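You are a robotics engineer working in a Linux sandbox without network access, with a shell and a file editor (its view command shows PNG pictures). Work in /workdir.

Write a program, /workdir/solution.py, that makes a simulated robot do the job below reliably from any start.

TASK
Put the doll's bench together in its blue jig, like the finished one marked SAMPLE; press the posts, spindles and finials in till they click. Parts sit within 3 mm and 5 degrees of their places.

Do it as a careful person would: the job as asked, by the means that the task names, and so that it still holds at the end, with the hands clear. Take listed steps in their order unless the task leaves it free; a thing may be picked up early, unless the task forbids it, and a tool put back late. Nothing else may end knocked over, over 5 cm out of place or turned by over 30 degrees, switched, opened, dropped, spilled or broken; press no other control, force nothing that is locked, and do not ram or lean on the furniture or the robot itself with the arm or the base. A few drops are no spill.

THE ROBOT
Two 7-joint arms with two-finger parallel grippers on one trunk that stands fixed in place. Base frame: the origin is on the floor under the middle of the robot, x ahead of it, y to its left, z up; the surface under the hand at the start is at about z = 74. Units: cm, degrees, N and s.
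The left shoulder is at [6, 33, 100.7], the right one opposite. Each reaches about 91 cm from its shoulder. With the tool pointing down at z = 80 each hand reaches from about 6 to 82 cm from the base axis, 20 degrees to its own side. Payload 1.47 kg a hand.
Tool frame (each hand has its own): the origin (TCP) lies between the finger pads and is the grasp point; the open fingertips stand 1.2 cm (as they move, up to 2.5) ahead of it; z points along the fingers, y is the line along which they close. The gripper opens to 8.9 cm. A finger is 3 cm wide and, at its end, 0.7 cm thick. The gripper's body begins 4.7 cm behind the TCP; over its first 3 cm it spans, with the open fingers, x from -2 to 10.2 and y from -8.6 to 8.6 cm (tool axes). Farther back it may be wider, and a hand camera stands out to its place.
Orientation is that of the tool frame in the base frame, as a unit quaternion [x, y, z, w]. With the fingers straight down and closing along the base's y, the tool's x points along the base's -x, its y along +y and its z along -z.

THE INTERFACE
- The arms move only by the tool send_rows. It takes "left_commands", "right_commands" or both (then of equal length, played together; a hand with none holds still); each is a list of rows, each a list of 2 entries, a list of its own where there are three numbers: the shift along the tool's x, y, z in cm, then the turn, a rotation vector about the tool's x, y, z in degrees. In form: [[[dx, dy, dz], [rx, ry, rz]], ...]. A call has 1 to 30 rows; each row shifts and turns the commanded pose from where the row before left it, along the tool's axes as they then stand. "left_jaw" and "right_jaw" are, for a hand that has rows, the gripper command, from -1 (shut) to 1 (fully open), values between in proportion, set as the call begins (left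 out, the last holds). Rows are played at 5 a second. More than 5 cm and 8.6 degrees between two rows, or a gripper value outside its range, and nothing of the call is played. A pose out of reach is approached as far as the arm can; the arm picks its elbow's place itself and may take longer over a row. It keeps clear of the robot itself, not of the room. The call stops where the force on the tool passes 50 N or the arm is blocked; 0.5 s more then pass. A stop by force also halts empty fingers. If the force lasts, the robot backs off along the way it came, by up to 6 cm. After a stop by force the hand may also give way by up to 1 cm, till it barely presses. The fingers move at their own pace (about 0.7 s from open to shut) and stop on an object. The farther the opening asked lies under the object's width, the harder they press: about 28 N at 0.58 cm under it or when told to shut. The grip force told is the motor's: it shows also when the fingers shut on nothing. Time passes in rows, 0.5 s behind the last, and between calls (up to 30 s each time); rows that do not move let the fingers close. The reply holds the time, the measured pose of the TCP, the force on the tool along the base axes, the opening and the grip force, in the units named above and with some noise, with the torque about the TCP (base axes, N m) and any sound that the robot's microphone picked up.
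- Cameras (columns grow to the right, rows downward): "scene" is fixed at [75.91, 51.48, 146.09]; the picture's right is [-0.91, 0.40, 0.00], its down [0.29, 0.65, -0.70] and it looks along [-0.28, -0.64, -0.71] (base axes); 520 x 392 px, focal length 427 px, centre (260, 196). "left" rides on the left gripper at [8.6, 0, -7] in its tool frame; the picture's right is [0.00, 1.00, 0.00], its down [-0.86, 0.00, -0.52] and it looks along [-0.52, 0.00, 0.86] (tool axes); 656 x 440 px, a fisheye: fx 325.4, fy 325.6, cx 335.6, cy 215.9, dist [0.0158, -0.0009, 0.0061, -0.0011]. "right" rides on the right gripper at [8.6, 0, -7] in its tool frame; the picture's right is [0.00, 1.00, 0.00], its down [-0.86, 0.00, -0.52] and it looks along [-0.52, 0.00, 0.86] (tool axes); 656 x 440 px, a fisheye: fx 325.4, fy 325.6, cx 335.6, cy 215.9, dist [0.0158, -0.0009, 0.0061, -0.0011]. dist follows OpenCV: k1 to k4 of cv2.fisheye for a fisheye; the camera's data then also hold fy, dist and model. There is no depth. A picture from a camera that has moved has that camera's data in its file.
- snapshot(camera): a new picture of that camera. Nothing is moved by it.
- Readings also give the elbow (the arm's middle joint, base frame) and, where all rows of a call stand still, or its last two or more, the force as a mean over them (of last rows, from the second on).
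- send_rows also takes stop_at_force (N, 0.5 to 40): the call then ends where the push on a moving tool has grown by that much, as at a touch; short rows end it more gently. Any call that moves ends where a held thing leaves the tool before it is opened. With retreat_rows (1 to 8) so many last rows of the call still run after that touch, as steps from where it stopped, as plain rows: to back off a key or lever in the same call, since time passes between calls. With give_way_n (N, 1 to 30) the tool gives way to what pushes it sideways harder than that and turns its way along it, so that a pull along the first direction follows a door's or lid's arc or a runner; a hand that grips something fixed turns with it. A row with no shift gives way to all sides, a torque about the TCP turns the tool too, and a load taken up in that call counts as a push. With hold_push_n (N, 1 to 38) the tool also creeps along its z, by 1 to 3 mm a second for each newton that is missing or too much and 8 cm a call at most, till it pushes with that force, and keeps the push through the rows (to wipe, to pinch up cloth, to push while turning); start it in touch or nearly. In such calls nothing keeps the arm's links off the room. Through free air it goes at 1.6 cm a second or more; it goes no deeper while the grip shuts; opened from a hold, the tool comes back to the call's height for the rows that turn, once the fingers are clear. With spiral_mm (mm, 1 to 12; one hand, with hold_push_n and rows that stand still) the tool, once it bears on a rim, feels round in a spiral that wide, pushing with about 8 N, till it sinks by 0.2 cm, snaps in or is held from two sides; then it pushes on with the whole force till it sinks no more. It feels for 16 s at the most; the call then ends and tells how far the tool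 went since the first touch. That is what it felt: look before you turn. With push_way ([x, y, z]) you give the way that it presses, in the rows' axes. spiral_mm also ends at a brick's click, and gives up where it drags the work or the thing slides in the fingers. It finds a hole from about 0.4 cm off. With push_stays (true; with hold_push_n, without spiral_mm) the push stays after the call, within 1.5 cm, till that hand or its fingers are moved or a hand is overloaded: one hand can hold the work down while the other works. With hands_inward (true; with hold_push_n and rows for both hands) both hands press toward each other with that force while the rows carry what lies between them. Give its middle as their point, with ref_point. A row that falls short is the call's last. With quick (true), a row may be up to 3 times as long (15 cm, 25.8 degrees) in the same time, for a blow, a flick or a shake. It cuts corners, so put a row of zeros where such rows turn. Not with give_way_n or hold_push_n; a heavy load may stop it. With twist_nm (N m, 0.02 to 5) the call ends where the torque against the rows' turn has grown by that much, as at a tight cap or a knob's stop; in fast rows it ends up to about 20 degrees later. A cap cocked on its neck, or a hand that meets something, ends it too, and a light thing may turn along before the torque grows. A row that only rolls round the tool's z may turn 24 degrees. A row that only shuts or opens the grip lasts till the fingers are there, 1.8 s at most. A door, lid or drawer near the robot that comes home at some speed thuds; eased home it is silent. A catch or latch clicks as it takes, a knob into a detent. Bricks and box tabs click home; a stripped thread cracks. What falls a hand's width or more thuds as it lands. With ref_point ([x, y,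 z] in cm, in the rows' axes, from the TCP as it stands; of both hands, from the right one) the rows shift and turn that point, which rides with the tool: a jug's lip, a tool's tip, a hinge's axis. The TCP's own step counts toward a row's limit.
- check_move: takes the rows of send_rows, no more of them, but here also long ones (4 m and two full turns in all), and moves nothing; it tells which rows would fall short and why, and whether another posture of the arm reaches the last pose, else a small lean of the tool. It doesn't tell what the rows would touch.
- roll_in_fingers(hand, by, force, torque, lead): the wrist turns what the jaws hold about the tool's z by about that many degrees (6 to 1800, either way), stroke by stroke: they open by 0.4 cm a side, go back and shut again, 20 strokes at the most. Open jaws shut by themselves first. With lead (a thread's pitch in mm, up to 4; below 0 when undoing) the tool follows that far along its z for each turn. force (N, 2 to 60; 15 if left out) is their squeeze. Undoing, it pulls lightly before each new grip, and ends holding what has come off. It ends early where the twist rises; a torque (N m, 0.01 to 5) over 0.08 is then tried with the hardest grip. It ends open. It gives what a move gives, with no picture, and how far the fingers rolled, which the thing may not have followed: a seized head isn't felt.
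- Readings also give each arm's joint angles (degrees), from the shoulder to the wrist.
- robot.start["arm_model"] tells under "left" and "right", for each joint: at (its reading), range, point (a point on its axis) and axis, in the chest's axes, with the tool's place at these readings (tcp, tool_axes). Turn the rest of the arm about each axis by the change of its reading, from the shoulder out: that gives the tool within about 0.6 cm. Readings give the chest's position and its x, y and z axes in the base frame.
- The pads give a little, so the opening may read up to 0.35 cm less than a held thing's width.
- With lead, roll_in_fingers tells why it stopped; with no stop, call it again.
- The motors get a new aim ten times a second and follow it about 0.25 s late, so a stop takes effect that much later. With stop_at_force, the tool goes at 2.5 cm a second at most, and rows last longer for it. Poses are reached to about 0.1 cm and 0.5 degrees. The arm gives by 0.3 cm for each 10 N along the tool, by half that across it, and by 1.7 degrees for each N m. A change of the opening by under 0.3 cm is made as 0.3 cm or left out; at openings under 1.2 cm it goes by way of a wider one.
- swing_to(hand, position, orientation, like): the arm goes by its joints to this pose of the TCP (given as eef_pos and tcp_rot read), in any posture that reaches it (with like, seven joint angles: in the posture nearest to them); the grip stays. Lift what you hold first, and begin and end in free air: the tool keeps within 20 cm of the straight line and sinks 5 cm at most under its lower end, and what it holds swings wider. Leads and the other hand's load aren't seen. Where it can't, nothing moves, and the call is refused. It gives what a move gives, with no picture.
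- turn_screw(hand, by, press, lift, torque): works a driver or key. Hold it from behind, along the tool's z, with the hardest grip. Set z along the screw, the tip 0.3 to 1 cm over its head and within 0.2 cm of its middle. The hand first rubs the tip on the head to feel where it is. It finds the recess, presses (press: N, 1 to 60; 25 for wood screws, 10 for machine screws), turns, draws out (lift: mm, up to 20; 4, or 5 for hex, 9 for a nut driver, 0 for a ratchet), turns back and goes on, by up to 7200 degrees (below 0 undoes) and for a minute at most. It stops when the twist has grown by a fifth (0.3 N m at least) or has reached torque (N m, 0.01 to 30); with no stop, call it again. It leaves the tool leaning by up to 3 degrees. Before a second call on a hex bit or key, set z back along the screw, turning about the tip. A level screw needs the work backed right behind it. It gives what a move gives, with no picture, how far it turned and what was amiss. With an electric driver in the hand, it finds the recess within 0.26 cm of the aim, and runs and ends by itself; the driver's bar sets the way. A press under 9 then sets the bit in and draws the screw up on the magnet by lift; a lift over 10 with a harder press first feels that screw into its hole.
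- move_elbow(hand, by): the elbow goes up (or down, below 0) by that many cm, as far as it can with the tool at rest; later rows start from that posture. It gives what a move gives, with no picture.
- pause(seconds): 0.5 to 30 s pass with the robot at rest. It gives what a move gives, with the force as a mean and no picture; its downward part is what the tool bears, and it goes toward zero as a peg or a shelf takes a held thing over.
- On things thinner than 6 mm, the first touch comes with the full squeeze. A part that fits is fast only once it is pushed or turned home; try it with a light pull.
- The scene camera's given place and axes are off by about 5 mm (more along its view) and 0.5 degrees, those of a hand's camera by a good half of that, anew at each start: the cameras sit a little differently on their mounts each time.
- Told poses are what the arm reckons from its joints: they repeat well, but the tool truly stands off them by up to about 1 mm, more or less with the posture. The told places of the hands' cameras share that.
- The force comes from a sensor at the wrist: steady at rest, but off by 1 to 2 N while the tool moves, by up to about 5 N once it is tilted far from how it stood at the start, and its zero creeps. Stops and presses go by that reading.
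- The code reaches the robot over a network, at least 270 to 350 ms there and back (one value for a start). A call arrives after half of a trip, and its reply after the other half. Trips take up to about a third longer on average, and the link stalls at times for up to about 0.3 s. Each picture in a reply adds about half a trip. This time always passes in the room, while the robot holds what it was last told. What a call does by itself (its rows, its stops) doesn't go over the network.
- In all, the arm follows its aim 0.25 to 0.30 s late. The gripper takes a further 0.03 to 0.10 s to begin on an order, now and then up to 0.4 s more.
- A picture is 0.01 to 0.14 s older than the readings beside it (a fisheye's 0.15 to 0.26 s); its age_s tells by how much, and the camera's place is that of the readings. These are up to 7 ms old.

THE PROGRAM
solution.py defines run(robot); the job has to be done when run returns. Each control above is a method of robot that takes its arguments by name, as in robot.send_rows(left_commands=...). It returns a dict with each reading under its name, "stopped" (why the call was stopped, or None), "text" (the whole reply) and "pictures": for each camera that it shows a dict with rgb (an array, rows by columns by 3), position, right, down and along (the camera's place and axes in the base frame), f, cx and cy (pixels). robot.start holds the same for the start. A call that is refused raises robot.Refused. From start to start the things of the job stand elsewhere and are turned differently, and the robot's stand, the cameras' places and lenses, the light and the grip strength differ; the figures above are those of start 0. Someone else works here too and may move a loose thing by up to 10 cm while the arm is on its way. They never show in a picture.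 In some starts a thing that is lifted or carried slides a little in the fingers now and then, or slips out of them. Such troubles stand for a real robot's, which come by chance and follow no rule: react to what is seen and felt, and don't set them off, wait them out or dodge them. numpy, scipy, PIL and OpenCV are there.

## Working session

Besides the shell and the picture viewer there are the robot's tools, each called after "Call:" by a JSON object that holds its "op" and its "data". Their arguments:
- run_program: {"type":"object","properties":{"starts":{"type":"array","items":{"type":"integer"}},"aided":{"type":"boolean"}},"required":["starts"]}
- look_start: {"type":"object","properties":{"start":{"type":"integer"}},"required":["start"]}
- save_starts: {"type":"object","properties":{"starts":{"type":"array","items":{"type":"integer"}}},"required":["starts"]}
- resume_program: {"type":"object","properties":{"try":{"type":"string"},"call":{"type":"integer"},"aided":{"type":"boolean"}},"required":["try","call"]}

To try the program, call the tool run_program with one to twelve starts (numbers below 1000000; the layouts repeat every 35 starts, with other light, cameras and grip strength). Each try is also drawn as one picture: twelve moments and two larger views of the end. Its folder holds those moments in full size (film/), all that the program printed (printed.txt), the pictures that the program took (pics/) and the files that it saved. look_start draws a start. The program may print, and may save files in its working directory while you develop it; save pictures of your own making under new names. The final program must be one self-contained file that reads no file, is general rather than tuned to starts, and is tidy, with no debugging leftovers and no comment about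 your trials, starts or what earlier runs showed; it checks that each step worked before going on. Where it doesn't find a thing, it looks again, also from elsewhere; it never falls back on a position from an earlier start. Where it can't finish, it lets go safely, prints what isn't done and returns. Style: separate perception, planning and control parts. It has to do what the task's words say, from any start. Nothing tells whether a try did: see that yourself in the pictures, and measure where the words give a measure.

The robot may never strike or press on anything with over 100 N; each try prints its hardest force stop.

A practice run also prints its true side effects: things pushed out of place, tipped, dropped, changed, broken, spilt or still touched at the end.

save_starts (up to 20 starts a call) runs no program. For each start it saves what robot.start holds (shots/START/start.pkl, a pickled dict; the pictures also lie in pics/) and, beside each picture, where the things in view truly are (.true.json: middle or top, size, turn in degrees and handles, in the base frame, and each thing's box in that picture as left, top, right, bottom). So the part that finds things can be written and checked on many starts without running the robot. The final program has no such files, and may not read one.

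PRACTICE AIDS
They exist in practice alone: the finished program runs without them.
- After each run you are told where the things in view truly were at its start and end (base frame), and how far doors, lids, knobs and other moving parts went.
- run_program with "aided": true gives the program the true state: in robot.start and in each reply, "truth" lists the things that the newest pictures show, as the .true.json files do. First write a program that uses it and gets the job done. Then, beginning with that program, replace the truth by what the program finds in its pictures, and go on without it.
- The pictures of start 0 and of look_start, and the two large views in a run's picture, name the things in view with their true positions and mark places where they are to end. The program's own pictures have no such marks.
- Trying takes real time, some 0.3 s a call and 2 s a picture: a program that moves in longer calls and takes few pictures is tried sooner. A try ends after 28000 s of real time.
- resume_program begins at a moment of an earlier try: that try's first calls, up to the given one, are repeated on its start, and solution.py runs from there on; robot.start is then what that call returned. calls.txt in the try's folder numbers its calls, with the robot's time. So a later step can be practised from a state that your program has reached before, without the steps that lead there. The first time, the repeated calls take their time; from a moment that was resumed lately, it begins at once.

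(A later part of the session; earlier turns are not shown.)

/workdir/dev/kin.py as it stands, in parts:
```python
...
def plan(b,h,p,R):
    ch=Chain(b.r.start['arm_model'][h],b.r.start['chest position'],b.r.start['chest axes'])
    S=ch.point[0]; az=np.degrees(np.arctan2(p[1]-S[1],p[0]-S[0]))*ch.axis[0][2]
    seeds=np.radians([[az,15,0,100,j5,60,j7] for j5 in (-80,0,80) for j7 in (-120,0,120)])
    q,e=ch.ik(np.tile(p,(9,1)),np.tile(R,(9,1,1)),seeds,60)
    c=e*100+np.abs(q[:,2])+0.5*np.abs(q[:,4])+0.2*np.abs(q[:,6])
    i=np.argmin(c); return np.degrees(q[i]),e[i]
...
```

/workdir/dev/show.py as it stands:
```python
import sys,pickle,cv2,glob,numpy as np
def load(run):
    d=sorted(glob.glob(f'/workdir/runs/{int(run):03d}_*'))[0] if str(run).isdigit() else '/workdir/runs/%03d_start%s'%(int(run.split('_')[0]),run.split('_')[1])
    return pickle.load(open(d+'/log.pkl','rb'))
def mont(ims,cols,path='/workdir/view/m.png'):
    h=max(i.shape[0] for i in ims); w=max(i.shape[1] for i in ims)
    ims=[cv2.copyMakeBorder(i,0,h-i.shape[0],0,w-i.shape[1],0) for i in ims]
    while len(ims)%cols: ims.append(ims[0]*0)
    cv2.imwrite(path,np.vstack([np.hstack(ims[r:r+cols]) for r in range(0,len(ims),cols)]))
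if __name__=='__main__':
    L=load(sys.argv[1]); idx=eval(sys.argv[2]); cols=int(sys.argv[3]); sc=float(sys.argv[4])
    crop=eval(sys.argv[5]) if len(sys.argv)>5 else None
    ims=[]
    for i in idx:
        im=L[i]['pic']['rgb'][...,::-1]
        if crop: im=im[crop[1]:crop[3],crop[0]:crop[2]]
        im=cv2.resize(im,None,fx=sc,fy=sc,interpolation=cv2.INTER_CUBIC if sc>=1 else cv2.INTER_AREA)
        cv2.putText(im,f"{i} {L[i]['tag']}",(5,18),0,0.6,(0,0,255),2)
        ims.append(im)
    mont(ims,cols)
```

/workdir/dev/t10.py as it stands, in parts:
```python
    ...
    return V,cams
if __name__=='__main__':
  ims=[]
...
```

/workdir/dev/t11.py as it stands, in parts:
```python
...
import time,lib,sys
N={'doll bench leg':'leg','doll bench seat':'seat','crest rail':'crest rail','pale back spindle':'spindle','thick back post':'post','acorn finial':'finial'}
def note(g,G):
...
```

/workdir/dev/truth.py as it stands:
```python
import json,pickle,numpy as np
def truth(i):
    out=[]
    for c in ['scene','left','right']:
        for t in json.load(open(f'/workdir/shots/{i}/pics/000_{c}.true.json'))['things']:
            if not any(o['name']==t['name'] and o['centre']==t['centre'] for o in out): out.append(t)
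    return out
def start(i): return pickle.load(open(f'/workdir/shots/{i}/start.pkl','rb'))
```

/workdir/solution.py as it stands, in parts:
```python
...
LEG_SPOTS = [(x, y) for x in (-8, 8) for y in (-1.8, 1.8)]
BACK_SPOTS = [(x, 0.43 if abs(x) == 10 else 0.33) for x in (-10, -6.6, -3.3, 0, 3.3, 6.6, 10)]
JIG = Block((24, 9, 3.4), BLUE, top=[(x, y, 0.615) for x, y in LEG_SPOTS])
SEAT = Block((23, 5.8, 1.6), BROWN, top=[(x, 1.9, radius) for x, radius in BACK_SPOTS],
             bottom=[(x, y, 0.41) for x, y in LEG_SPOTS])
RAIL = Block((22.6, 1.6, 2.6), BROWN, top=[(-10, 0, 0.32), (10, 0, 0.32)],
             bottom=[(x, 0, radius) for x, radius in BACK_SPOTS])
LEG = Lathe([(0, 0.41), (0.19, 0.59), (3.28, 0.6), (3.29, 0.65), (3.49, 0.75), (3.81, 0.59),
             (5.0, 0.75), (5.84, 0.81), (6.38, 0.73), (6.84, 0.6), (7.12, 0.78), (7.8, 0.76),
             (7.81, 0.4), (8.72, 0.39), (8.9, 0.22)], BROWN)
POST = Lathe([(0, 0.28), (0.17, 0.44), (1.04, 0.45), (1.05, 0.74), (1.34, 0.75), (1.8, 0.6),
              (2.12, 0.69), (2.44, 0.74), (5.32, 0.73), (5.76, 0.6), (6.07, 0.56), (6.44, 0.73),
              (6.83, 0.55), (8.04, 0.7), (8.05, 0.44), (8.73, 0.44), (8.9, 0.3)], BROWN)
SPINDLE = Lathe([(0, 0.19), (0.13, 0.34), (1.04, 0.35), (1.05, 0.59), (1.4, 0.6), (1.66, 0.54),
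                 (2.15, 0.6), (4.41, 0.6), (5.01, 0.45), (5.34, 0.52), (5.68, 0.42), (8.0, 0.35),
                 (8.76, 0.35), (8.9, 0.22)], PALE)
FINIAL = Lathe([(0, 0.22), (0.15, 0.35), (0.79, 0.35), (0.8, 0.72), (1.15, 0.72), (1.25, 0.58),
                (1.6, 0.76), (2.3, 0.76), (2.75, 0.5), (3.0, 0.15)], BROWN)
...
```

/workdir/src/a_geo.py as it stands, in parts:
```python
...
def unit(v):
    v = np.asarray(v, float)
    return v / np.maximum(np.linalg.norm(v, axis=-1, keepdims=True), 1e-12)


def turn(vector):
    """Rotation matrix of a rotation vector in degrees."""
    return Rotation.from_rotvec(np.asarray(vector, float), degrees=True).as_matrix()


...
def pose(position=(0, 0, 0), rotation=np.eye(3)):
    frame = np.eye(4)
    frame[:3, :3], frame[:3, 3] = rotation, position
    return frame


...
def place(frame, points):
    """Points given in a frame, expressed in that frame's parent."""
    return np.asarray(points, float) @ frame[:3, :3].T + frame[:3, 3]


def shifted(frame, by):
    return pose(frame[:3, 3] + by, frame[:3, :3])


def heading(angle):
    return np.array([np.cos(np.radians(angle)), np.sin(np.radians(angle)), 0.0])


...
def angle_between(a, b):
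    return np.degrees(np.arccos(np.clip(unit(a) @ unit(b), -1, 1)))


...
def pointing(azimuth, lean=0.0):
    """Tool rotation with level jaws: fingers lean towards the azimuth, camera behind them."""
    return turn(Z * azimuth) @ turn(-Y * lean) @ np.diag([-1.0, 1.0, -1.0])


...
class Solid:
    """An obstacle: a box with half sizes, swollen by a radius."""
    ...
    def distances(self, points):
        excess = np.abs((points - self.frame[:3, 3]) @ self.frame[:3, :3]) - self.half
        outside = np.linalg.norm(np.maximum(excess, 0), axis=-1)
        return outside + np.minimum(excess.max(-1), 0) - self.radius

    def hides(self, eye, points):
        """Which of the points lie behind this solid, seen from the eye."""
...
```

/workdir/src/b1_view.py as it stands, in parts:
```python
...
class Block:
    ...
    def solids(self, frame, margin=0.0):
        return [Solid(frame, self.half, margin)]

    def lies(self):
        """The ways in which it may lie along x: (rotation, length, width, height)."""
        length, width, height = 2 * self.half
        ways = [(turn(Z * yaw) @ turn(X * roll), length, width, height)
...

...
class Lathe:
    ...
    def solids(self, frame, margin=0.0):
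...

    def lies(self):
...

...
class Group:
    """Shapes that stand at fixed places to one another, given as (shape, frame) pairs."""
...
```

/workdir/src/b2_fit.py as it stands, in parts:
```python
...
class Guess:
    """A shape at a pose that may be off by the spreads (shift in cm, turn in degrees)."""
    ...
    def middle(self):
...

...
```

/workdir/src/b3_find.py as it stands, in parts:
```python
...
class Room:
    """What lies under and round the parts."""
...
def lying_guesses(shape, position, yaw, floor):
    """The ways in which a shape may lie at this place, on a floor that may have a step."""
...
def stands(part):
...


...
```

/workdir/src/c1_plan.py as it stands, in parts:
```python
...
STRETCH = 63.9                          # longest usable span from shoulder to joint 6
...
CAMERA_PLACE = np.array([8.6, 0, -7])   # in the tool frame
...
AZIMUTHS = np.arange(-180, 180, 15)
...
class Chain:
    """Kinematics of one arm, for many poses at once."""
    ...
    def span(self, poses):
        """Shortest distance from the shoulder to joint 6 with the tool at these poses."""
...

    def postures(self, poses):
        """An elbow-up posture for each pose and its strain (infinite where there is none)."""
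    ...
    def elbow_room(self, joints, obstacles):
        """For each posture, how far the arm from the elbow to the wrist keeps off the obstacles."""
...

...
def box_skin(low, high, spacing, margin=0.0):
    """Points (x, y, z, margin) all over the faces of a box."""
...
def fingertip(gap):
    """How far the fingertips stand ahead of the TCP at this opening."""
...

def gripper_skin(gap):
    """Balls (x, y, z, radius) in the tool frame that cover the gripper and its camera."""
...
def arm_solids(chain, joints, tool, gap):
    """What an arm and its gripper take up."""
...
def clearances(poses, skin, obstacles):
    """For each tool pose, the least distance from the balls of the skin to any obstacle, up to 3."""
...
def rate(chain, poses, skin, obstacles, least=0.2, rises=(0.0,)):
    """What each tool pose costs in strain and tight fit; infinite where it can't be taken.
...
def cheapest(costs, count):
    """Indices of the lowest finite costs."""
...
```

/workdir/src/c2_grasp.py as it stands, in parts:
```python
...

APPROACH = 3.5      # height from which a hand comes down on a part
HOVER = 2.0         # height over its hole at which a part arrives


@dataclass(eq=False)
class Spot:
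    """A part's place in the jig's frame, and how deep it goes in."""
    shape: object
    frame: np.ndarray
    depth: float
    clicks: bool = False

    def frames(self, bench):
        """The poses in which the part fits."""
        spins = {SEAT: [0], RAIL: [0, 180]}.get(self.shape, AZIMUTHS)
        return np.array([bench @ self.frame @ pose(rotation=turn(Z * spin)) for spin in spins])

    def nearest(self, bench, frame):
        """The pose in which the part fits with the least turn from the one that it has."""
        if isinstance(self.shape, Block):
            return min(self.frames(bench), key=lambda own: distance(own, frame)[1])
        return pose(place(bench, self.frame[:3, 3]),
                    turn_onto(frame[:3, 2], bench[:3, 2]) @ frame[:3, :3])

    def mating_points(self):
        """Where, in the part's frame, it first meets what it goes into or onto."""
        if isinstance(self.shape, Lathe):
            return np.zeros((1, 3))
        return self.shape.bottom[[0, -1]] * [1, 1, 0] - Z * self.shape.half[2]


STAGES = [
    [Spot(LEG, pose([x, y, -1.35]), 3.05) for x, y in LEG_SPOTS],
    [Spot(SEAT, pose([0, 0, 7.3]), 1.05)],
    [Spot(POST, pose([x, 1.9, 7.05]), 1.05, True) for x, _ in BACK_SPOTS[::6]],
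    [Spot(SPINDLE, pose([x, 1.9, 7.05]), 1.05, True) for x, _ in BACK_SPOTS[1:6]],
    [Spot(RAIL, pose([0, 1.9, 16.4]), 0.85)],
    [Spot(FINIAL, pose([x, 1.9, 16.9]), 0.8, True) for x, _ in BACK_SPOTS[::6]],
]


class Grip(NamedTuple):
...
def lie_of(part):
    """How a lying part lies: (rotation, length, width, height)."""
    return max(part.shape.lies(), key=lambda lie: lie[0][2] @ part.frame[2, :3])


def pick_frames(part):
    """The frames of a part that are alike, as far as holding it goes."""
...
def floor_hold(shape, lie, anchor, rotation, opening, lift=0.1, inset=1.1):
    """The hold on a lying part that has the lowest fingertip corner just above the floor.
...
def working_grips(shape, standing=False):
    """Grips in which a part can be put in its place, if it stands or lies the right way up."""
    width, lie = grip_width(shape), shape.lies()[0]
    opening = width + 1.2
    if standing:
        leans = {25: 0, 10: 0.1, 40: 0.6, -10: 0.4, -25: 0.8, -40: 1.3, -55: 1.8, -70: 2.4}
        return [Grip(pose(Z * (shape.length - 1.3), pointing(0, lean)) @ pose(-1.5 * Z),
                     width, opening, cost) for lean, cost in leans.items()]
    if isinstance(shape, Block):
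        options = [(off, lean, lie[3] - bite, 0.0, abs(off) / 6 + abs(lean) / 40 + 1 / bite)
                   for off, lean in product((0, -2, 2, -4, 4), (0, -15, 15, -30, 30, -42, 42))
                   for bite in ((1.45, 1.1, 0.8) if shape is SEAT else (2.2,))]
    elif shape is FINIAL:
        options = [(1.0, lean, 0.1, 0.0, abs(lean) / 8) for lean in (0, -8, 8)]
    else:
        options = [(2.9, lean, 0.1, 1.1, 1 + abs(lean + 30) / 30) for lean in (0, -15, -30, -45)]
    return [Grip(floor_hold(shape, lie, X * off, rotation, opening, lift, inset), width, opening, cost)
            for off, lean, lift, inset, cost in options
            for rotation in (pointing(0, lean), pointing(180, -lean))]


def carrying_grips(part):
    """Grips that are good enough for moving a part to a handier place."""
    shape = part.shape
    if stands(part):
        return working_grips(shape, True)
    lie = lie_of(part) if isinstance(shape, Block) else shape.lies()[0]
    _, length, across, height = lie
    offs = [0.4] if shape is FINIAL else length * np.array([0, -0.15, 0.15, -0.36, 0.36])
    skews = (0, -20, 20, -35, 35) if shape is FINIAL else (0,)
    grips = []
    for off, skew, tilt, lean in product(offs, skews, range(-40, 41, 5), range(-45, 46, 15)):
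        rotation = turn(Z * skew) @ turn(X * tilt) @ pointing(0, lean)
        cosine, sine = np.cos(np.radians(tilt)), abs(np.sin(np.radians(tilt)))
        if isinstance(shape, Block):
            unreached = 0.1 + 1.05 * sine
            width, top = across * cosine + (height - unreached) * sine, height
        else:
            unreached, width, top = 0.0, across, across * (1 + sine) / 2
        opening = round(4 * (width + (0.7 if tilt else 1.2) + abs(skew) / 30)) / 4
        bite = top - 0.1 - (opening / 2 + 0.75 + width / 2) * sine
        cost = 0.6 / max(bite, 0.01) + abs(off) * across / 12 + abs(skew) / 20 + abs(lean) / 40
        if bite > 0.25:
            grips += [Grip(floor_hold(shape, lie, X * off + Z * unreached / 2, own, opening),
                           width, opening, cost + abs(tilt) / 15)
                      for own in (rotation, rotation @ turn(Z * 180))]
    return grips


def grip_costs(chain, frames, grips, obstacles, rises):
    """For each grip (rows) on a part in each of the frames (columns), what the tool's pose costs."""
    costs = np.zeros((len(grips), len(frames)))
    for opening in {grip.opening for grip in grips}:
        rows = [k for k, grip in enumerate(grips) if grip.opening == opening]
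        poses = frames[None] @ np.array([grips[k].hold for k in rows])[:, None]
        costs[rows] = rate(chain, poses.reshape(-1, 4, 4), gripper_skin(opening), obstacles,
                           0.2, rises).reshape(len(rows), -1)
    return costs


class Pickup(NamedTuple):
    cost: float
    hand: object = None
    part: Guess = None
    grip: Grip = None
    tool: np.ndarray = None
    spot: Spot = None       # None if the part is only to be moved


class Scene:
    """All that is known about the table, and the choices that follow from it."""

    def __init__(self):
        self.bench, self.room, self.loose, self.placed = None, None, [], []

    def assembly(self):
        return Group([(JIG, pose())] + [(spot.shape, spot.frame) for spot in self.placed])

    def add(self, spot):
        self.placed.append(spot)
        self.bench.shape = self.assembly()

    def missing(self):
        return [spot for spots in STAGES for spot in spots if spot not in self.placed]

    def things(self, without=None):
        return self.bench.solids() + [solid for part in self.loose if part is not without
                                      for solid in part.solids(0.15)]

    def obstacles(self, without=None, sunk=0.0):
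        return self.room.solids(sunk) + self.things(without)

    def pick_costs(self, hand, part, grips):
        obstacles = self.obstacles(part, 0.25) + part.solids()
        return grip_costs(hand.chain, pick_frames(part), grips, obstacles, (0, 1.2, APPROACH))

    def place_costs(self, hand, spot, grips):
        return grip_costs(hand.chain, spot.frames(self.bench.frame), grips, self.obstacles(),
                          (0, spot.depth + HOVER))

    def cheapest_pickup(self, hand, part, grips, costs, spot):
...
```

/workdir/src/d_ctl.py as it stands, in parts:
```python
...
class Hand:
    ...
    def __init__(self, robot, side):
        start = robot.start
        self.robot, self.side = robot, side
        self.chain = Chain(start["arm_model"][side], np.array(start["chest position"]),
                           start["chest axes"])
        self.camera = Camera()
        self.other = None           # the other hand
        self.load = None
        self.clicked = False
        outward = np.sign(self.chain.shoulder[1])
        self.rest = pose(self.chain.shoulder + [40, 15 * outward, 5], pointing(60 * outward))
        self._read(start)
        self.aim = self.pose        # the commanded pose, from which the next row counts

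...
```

```bash
cd /workdir && mkdir -p bak && cp -r src bak/src_20 && python3 - <<'E'
import re
p='src/c2_grasp.py'; s=open(p).read()

s=s.replace('''APPROACH = 3.5      # height from which a hand comes down on a part
HOVER = 2.0         # height over its hole at which a part arrives
''','''APPROACH = 3.5      # height from which a hand comes down on a part
HOVER = 2.0         # height over its hole at which a part arrives
ENTRY = 0.35        # how deep a peg has to be in its hole before it is let go
''')
s=s.replace('''    depth: float
    clicks: bool = False
''','''    depth: float
    base: tuple             # the shapes by which the place is told
    clicks: bool = False
''')
s=s.replace('''STAGES = [
    [Spot(LEG, pose([x, y, -1.35]), 3.05) for x, y in LEG_SPOTS],
    [Spot(SEAT, pose([0, 0, 7.3]), 1.05)],
    [Spot(POST, pose([x, 1.9, 7.05]), 1.05, True) for x, _ in BACK_SPOTS[::6]],
    [Spot(SPINDLE, pose([x, 1.9, 7.05]), 1.05, True) for x, _ in BACK_SPOTS[1:6]],
    [Spot(RAIL, pose([0, 1.9, 16.4]), 0.85)],
    [Spot(FINIAL, pose([x, 1.9, 16.9]), 0.8, True) for x, _ in BACK_SPOTS[::6]],
]
''','''BACK = (SEAT, POST, SPINDLE, RAIL)
STAGES = {
    LEG: [Spot(LEG, pose([x, y, -1.35]), 3.05, (JIG,)) for x, y in LEG_SPOTS],
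    SEAT: [Spot(SEAT, pose([0, 0, 7.3]), 1.05, (JIG, LEG))],
    POST: [Spot(POST, pose([x, 1.9, 7.05]), 1.05, BACK, True) for x, _ in BACK_SPOTS[::6]],
    SPINDLE: [Spot(SPINDLE, pose([x, 1.9, 7.05]), 1.05, BACK, True) for x, _ in BACK_SPOTS[1:6]],
    RAIL: [Spot(RAIL, pose([0, 1.9, 16.4]), 0.85, BACK)],
    FINIAL: [Spot(FINIAL, pose([x, 1.9, 16.9]), 0.8, BACK[1:], True) for x, _ in BACK_SPOTS[::6]],
}
SPOTS = [spot for spots in STAGES.values() for spot in spots]
''')
s=s.replace('''for bite in ((1.45, 1.1, 0.8) if shape is SEAT else (2.2,))]''','''for bite in ((1.2, 0.9, 0.6) if shape is SEAT else (2.2,))]''')
s=s.replace('''        options = [(1.0, lean, 0.1, 0.0, abs(lean) / 8) for lean in (0, -8, 8)]''','''        options = [(off, lean, 0.1, 0.0, (lean / 8) ** 2)
                   for off, lean in ((1.0, 0), (0.8, -8), (0.7, -12), (0.9, 8))]''')
s=s.replace('''        return [Grip(pose(Z * (shape.length - 1.3), pointing(0, lean)) @ pose(-1.5 * Z),
                     width, opening, cost) for lean, cost in leans.items()]''','''        return [Grip(pose(Z * max(shape.length - 1.3, 2.3), pointing(0, lean)) @ pose(-1.5 * Z),
                     width, opening, cost) for lean, cost in leans.items()]''')
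s=s.replace('''    offs = [0.4] if shape is FINIAL else length * np.array([0, -0.15, 0.15, -0.36, 0.36])
    skews = (0, -20, 20, -35, 35) if shape is FINIAL else (0,)
''','''    offs = [0.0] if shape is FINIAL else length * np.array([0, -0.15, 0.15, -0.36, 0.36])
    skews = range(-90, 90, 15) if shape is FINIAL else (0,)
''')
s=s.replace('''            unreached, width, top = 0.0, across, across * (1 + sine) / 2
        opening = round(4 * (width + (0.7 if tilt else 1.2) + abs(skew) / 30)) / 4
''','''            width = across + (length - across) * abs(np.sin(np.radians(skew)))
            unreached, top = 0.0, across * (1 + sine) / 2
        opening = round(4 * (width + (0.7 if tilt else 1.2))) / 4
''')
s=s.replace("+ abs(skew) / 20 + abs(lean) / 40","+ abs(skew) / 45 + abs(lean) / 40")
i=s.index('class Pickup(NamedTuple)')
head=s[:i].rstrip()+'\n'
open(p,'w').write(head)
open('src/c3_scene.py','w').write('''

class Pickup(NamedTuple):
    cost: float
    hand: object = None
    part: Guess = None
    grip: Grip = None
    tool: np.ndarray = None
    spot: Spot = None       # None if the part is only to be moved

    def __bool__(self):
        return bool(np.isfinite(self.cost))


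@dataclass
class Scene:
    """All that is known about the table."""
    bench: np.ndarray = None    # the jig's frame
    room: Room = None
    loose: list = field(default_factory=list)
    placed: list = field(default_factory=list)
    clicked: list = field(default_factory=list)

    def assembly(self, shapes=(JIG, *STAGES)):
        """The jig and the parts in it, or those of them that have one of the shapes."""
        members = [(JIG, pose())] + [(spot.shape, spot.frame) for spot in self.placed]
        return Group([member for member in members if member[0] in shapes])

    def open_spots(self, shape):
        return [spot for spot in STAGES[shape] if spot not in self.placed]

    def unpressed(self):
        return [spot for spot in self.placed if spot.clicks and spot not in self.clicked]

    def things(self, without=None):
        loose = [solid for part in self.loose if part is not without for solid in part.solids(0.15)]
        return self.assembly().solids(self.bench) + loose

    def obstacles(self, without=None, sunk=0.0):
        return self.room.solids(sunk) + self.things(without)

    def forecast(self, shape):
        """The scene as it will be when parts of this shape have their turn."""
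        earlier = list(STAGES)[:list(STAGES).index(shape)]
        return replace(self, loose=[part for part in self.loose if part.shape not in earlier],
                       placed=[spot for spot in SPOTS if spot.shape in earlier or spot in self.placed])


def place_costs(scene, hand, spot, grips):
    """For each grip (rows) and each way in which the part fits (columns), the cost of placing it."""
    short = spot.depth - ENTRY if spot.shape is FINIAL else 0.0
    return grip_costs(hand.chain, spot.frames(scene.bench), grips, scene.obstacles(),
                      (short, spot.depth + HOVER))


def pick_costs(scene, hand, part, grips):
    obstacles = scene.obstacles(part, 0.25) + ([] if part.shape is FINIAL else part.solids())
    return grip_costs(hand.chain, pick_frames(part), grips, obstacles, (0, 1.2, APPROACH))


def cheapest_pickup(hand, part, grips, costs, spot=None):
    costs = costs + np.array([grip.cost for grip in grips])[:, None]
    row, column = np.unravel_index(costs.argmin(), costs.shape)
    return Pickup(costs.min(), hand, part, grips[row], pick_frames(part)[column] @ grips[row].hold, spot)


def direct_pickup(scene, hands, parts, spots):
    """The best way to take one of the parts straight to the hardest of the spots."""
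    best = {spot: Pickup(np.inf) for spot in spots}
    for hand, standing in product(hands, {stands(part) for part in parts}):
        grips = working_grips(spots[0].shape, standing)
        usable = [part for part in parts if stands(part) == standing
                  and (isinstance(part.shape, Lathe) or part.frame[2, 2] > 0.8)]
        picks = [pick_costs(scene, hand, part, grips) for part in usable]
        for spot in spots if np.isfinite(picks).any() else ():
            places = place_costs(scene, hand, spot, grips).min(1, keepdims=True)
            options = [cheapest_pickup(hand, part, grips, costs + places, spot)
                       for part, costs in zip(usable, picks)]
            best[spot] = min(best[spot], *options, key=lambda pickup: pickup.cost)
    return max(filter(None, best.values()), key=lambda pickup: pickup.cost, default=Pickup(np.inf))


def moving_pickup(scene, hands, parts):
    """The best way to take one of the parts up at all."""
    options = [Pickup(np.inf)]
    for hand, part in product(hands, parts):
        grips = carrying_grips(part)
        options.append(cheapest_pickup(hand, part, grips, pick_costs(scene, hand, part, grips)))
    return min(options, key=lambda pickup: pickup.cost)


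def early_pickup(scene, hands, current):
    """A part that has to be moved before its turn, because the growing bench would hem it in."""
    for part in scene.loose:
        if part.shape is not current and not stands(part):
            future = scene.forecast(part.shape)
            if not direct_pickup(future, hands, [part], scene.open_spots(part.shape)):
                now = moving_pickup(scene, hands, [part])
                if now.cost < moving_pickup(future, hands, [part]).cost - 0.5:
                    return now
    return Pickup(np.inf)


def resting_frames(scene, shape, lie):
    """Poses in which a part would lie free and flat in front of the robot."""
    rotation, length, width, height = lie
    corner = np.array([length / 2 + 1.5, width / 2 + 2.5, 0])
    around, frames = box_skin(-corner, corner, 1.2), []
    for x, y, yaw in product(range(38, 67, 4), range(-36, 37, 6), range(0, 360, 45)):
        frame = pose([x, y, 0], turn(Z * yaw))
        floor = scene.room.floor(place(frame, around[:, :3]))
        if np.ptp(floor) == 0:
            frames.append(shifted(frame, Z * (floor[0] + height / 2)))
    free = clearances(frames, around, scene.room.racks + scene.things()) > 1.5
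    return np.array(frames)[free] @ pose(rotation @ -shape.middle, rotation)


def follow_up_costs(scene, hands, shape, frames):
    """What it would cost to take a part from each of these resting poses to its place."""
    best, grips = np.full(len(frames), np.inf), working_grips(shape)
    for hand in hands:
        places = np.min([place_costs(scene, hand, spot, grips).min(1)
                         for spot in scene.open_spots(shape)], 0) + [grip.cost for grip in grips]
        for k in cheapest(places, 6):
            costs = grip_costs(hand.chain, frames, [grips[k]], scene.obstacles(sunk=0.25), (0, APPROACH))
            best = np.minimum(best, places[k] + costs[0])
    return best


def put_down_poses(scene, hand):
    """Where to lay down what the hand holds: tool poses, their costs and the part's frames."""
    shape, grip, lie = hand.load.shape, hand.load.grip, hand.load.lie
    frames = resting_frames(scene, shape, lie)
    later = np.minimum(follow_up_costs(scene.forecast(shape), (hand, hand.other), shape, frames), 20)
    spins = [0] if isinstance(shape, Block) else [0, 180]
    options = list(product(np.argsort(later, kind="stable")[:150], spins, (0.0, 0.5, 1.0, 1.5)))
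    held = np.array([shifted(frames[k], Z * drop) @ pose(rotation=turn(Z * spin))
                     for k, spin, drop in options])
    costs = grip_costs(hand.chain, held, [grip], scene.obstacles(sunk=0.25), (0, APPROACH))[0]
    costs += [later[k] + 6 * drop for k, _, drop in options]
    return held @ grip.hold, costs, [frames[k] for k, _, _ in options]


def poking_poses(scene, hand, points, leans, edge, obstacles=()):
    """Tool poses with the middle or the lower edge of the shut fingertips on the points, and costs."""
    options = list(product(points, leans, AZIMUTHS))
    poses = np.array([pose(point, pointing(azimuth, lean))
                      @ pose([-1.55 * edge * np.sign(lean), 0, -fingertip(0)])
                      for point, lean, azimuth in options])
    costs = rate(hand.chain, poses, gripper_skin(0), scene.obstacles(), 0.2, (0.8, HOVER))
    if obstacles:
        costs[clearances(poses, gripper_skin(0), obstacles) < 1.5] = np.inf
    return poses, costs + [(lean / (30 if edge else 12)) ** 2 for _, lean, _ in options]


def pressing_plans(scene, hands, spot):
    """Ways (cost, hand, its pose, the other hand's pose or None) to press a part in, best first.

    A push beyond the legs would tip the bench, so the other hand then holds down its far end.
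    """
    top = place(scene.bench @ spot.frame, Z * (spot.shape.length + 0.2))
    x = spot.frame[0, 3]
    y, z = (1.9, 17.7) if spot.shape is FINIAL else (-0.8, 8.1)
    rests = place(scene.bench, [[-np.sign(x) * off, y, z] for off in (4, 6.5)])
    plans = []
    for hand in hands:
        poses, costs = poking_poses(scene, hand, [top], range(-30, 31, 10), False)
        if abs(x) < LEG_SPOTS[-1][0]:
            plans += [(costs[k], hand, poses[k], None) for k in cheapest(costs, 3)]
            continue
        away = unit(top - rests[0])
        for k in cheapest(costs + poses[:, :3, 2] @ away - poses[:, :3, 0] @ away / 2, 5):
            arm = arm_solids(hand.chain, hand.chain.postures(poses[[k]])[0][0], poses[k], 0)
            holds, more = poking_poses(scene, hand.other, rests, range(-45, 46, 15), True, arm)
            plans += [(costs[k] + more[n], hand, poses[k], holds[n]) for n in cheapest(more, 1)]
    return sorted(plans, key=lambda plan: plan[0])


def sight_costs(poses, target, blockers):
    """For tool poses: the rays from the camera to the target, and a cost for a far or barred view."""
    eyes = poses[:, :3, :3] @ CAMERA_PLACE + poses[:, :3, 3]
    barred = np.any([solid.hides(target, eyes) for solid in blockers if solid.distances(target) > 0.3], 0)
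    return unit(target - eyes), np.linalg.norm(target - eyes, axis=1) / 10 + 5 * barred


def turn_angles(poses, frame):
    """By how many degrees each of the poses is turned from the frame."""
    return np.degrees(Rotation.from_matrix(poses[:, :3, :3] @ frame[:3, :3].T).magnitude())
''')
E
cat > dev/t13.py <<'E'
from lib import *
import time,sys,types
st=start(0)
H=[types.SimpleNamespace(side=s,chain=Chain(st['arm_model'][s],np.array(st['chest position']),st['chest axes'])) for s in ('left','right')]
H[0].other,H[1].other=H[1],H[0]
def scene_of(i):
    T=truth(i); sc=Scene(); j=[t for t in T if 'jig' in t['name']][0]; yaw=j['yaw']+180*(heading(j['yaw']+90)[0]<0)
    sc.bench=pose(j['centre'],turn(Z*yaw)); l=np.mean([t['centre'] for t in T if 'bench leg' in t['name']],0)
    rk=lambda x,y,n:Solid(pose([x,y,75.8]),np.array([1.2,n/2,0.8]))
    sc.room=Room(Solid(pose([l[0]+9.3,l[1]-25.4,73.5]),np.array([16.2,41.6,1.5])),[rk(l[0],l[1],16),rk(l[0]+13,l[1]+.4,8.5),rk(l[0]+13,l[1]-52,20),rk(l[0],l[1]-52,8.4)])
    for t in T:
        n=t['name']; c=np.array(t['centre'])
        if t['size'][2]>8: sc.loose.append(Guess({'leg':LEG,'post':POST,'spindle':SPINDLE}[n.split()[-1]],pose(c-4.45*Z)))
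        elif 'finial' in n: sc.loose.append(next(lying_guesses(FINIAL,c,t['yaw']+(180 if c[2]>75 else 90),sc.room.floor)))
        elif 'jig' not in n: sc.loose.append(list(lying_guesses(SEAT if 'seat' in n else RAIL,c,t['yaw'],sc.room.floor))[2*(t['tilt']>60)])
    return sc
def lean(T): return round(angle_between(T[:3,2],-Z))
def mv(sc,p):
    sc.loose=[x for x in sc.loose if x is not p.part]; p.hand.load=types.SimpleNamespace(shape=p.part.shape,grip=p.grip,lie=lie_of(p.part) if isinstance(p.part.shape,Block) else p.part.shape.lies()[0])
    P,c,F=put_down_poses(sc,p.hand); k=c.argmin(); sc.loose.append(Guess(p.part.shape,F[k]))
    return ' [mv %s%s %.0f l%d >%s %.0f]'%(p.part.shape.name[:2],p.hand.side[0].upper(),p.cost,lean(p.tool),F[k][:2,3].round(),c[k])
if __name__=='__main__':
 for i in eval(sys.argv[1]):
    sc=scene_of(i); out=''; t0=time.time()
    for shape,spots in STAGES.items():
        for n in range(3):
            p=early_pickup(sc,H,shape)
            if not p: break
            out+=' E'+mv(sc,p)
        for n in range(len(spots)+2):
            todo=sc.open_spots(shape)
            if not todo: break
            parts=[p for p in sc.loose if p.shape is shape]
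            if not parts: out+=' NONE'; break
            p=direct_pickup(sc,H,parts,todo)
            if p:
                if p.cost>7: out+=' %s%s%.0f'%(p.part.shape.name[:2],p.hand.side[0].upper(),p.cost)
                sc.loose=[x for x in sc.loose if x is not p.part]; sc.placed.append(p.spot)
                if p.spot.clicks:
                    pl=pressing_plans(sc,H,p.spot)
                    if not pl: out+=' NOPRESS'
                    elif lean(pl[0][2])>10: out+=' p%d'%lean(pl[0][2])
                continue
            p=moving_pickup(sc,H,parts)
            if not p: out+=' [STUCK %s]'%shape.name; break
            out+=mv(sc,p)
        for s in sc.open_spots(shape): sc.placed.append(s); out+=' !!'
    print(i,out,'t%.0f'%(time.time()-t0),flush=True)
E
cd dev; export OMP_NUM_THREADS=1 OPENBLAS_NUM_THREADS=1; (python3 t13.py "[8,11,12,15,17]" > /tmp/a.txt 2>&1 &) ; python3 t13.py "[21,22,10,27,18]"; sleep 20; cat /tmp/a.txt
```

```text
21  E [mv fiR 3 l30 >[42. 20.] 2] [mv fiR 1 l0 >[37. -1.] 1] t64
22  p20 [mv crR 4 l25 >[38. 24.] 3] [mv fiR 2 l15 >[42. 14.] 2] p20 [STUCK finial] !! t57
10  p20 p20 p30 t38
27  [mv fiR 1 l0 >[38.  2.] 1] t58
18  t44
8  E [mv fiL 2 l15 >[38. -8.] 2] [mv crL 4 l32 >[42. 12.] 2] t55
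11  [mv fiR 4 l15 >[39. 23.] 2] t55
Traceback (most recent call last):
  File "/workdir/dev/t13.py", line 27, in <module>
    p=early_pickup(sc,H,shape)
  File "/workdir/src/c3_scene.py", line 97, in early_pickup
    if not direct_pickup(future, hands, [part], scene.open_spots(part.shape)):
           ~~~~~~~~~~~~~^^^^^^^^^^^^^^^^^^^^^^^^^^^^^^^^^^^^^^^^^^^^^^^^^^^^^
  File "/workdir/src/c3_scene.py", line 71, in direct_pickup
    grips = working_grips(spots[0].shape, standing)
                          ~~~~~^^^
IndexError: list index out of range
```

```bash
cd /workdir && ls src && cat /tmp/a.txt | tail -3 && cd dev && export OMP_NUM_THREADS=1 OPENBLAS_NUM_THREADS=1 && python3 - <<'E'
from t13 import *
for i,shape in ((12,RAIL),(22,FINIAL)):
    sc=scene_of(i); part=max([p for p in sc.loose if p.shape is shape],key=lambda p:p.middle[0]); print(i,part.middle,sc.room.mat.frame[:2,3])
    G=carrying_grips(part); 
    for h in H:
        P=np.array([pick_frames(part)[0]@g.hold for g in G]); sp=h.chain.span(P); sp2=h.chain.span(P+(pose(Z*3.5)-pose()))
        ok=np.flatnonzero(np.maximum(sp,sp2)<STRETCH); print(h.side,len(G),len(ok),sp.min())
        if len(ok):
            obs=sc.obstacles(part,0.25)+part.solids()
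            cl=np.array([clearances(P[[k]],gripper_skin(G[k].opening),obs)[0] for k in ok]); J,s=h.chain.postures(P[ok])
            print((cl>0.2).sum(),np.isfinite(s).sum(),((cl>0.2)&np.isfinite(s)).sum())
            for k in np.flatnonzero(np.isfinite(s))[:8]:
                d=[round(float((o.distances(place(P[ok[k]],gripper_skin(G[ok[k]].opening)[:,:3]))-gripper_skin(G[ok[k]].opening)[:,3]).min()),2) for o in obs]
                print(' ',lean(P[ok[k]]),cl[k].round(2),int(np.argmin(d)),len(obs),G[ok[k]].opening,h.chain.elbow_room(J[[k]],obs))
E
```

```text
a_geo.py
b1_view.py
b2_fit.py
b3_find.py
c1_plan.py
c2_grasp.py
c3_scene.py
d_ctl.py
    grips = working_grips(spots[0].shape, standing)
                          ~~~~~^^^
IndexError: list index out of range
12 [88.4 -7.9 75.3] [69.3 -7.8]
left 1190 0 66.78046413667913
right 1190 50 59.835620223405044
0 50 0
  45 -0.05 1 23 3.0 [7.614]
  45 -0.05 1 23 3.0 [7.775]
  57 -0.16 1 23 3.0 [4.761]
  57 -0.32 1 23 3.0 [4.809]
  48 -0.09 1 23 3.0 [6.785]
  48 -0.09 1 23 3.0 [7.051]
  42 -0.05 1 23 3.0 [6.585]
  42 -0.05 1 23 3.0 [6.439]
22 [85.1 -7.8 75.4] [69.3  7.2]
left 588 0 71.96412384032935
right 588 0 65.5468062072114
```

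```bash
cd /workdir && python3 - <<'E'
p='src/c2_grasp.py'; s=open(p).read()
a=s.index('def carrying_grips'); b=s.index('def grip_costs')
s=s[:a]+'''def carrying_grips(part):
    """Grips that are good enough for moving a part to a handier place."""
    shape, lie, grips = part.shape, lie_of(part), []
    if stands(part):
        return working_grips(shape, True)
    _, length, across, height = lie
    offs = [0.0] if shape is FINIAL else length * np.array([0, -0.15, 0.15, -0.36, 0.36])
    skews = range(-90, 90, 15) if shape is FINIAL else [0]
    lifts = np.arange(0.1, height - 1.0, 0.6) if isinstance(shape, Block) else [0.1]
    tilts, leans = range(-40, 41, 5), range(-45, 46, 15)
    for off, skew, lift, tilt, lean in product(offs, skews, lifts, tilts, leans):
        rotation = turn(Z * skew) @ turn(X * tilt) @ pointing(0, lean)
        cosine, sine = np.cos(np.radians(tilt)), abs(np.sin(np.radians(tilt)))
        if isinstance(shape, Block):
            unreached = lift + 1.05 * sine
            width, top = across * cosine + (height - unreached) * sine, height
        else:
            width = across + (length - across) * abs(np.sin(np.radians(skew)))
            unreached, top = 0.0, across * (1 + sine) / 2
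        opening = round(4 * (width + (0.7 if tilt else 1.2))) / 4
        bite = top - lift - (opening / 2 + 0.75 + width / 2) * sine
        cost = 0.6 / max(bite, 0.01) + abs(off) * across / 12 + abs(skew) / 45 + abs(lean) / 40
        if bite > 0.25:
            grips += [Grip(floor_hold(shape, lie, X * off + Z * unreached / 2, own, opening, lift),
                           width, opening, cost + abs(tilt) / 15)
                      for own in (rotation, rotation @ turn(Z * 180))]
    return grips


'''+s[b:]
s=s.replace('''    """How a lying part lies: (rotation, length, width, height)."""
    return max(part.shape.lies(), key=lambda lie: lie[0][2] @ part.frame[2, :3])''','''    """How a part lies, or would lie: (rotation, length, width, height)."""
    if isinstance(part.shape, Lathe):
        return part.shape.lies()[0]
    return max(part.shape.lies(), key=lambda lie: lie[0][2] @ part.frame[2, :3])''')
open(p,'w').write(s)
E
cd dev; export OMP_NUM_THREADS=1 OPENBLAS_NUM_THREADS=1; python3 - <<'E'
from t13 import *
for i,shape in ((12,RAIL),):
    sc=scene_of(i); part=max([p for p in sc.loose if p.shape is shape],key=lambda p:p.middle[0]); print(i,part.middle,sc.room.mat.frame[:2,3])
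    t=time.time(); G=carrying_grips(part); print(time.time()-t)
    for h in H[1:]:
        P=np.array([pick_frames(part)[0]@g.hold for g in G]); sp=h.chain.span(P); sp2=h.chain.span(P+(pose(Z*3.5)-pose()))
        ok=np.flatnonzero(np.maximum(sp,sp2)<STRETCH); print(h.side,len(G),len(ok),sp.min())
        if len(ok):
            obs=sc.obstacles(part,0.25)+part.solids()
            cl=np.array([clearances(P[[k]],gripper_skin(G[k].opening),obs)[0] for k in ok]); J,s=h.chain.postures(P[ok])
            print((cl>0.2).sum(),np.isfinite(s).sum(),((cl>0.2)&np.isfinite(s)).sum())
            for k in np.argsort(-cl)[:8]:
                d=[round(float((o.distances(place(P[ok[k]],gripper_skin(G[ok[k]].opening)[:,:3]))-gripper_skin(G[ok[k]].opening)[:,3]).min()),2) for o in obs]
                print(' ',lean(P[ok[k]]),cl[k].round(2),int(np.argmin(d)),len(obs),G[ok[k]].opening,h.chain.elbow_room(J[[k]],obs),place(P[ok[k]],Z*2.5))
E
python3 show.py 20_12 "[10,11]" 2 1.0
```

```text
12 [88.4 -7.9 75.3] [69.3 -7.8]
0.3447260856628418
right 2730 62 59.835620223405044
2 62 2
  41 0.3 22 23 2.75 [6.609] [ 87.769 -10.292  76.418]
  41 0.3 22 23 2.75 [6.47] [ 87.769 -10.292  76.418]
  52 0.19 1 23 2.75 [3.631] [ 87.569 -10.553  76.699]
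  52 0.11 1 23 2.75 [3.684] [ 87.569 -10.553  76.699]
  41 -0.03 1 23 2.75 [5.965] [ 87.108 -14.992  76.418]
  41 -0.03 1 23 2.75 [6.075] [ 87.108 -14.992  76.418]
  52 -0.03 1 23 2.75 [4.398] [ 86.908 -15.253  76.699]
  52 -0.03 1 23 2.75 [4.449] [ 86.908 -15.253  76.699]
```

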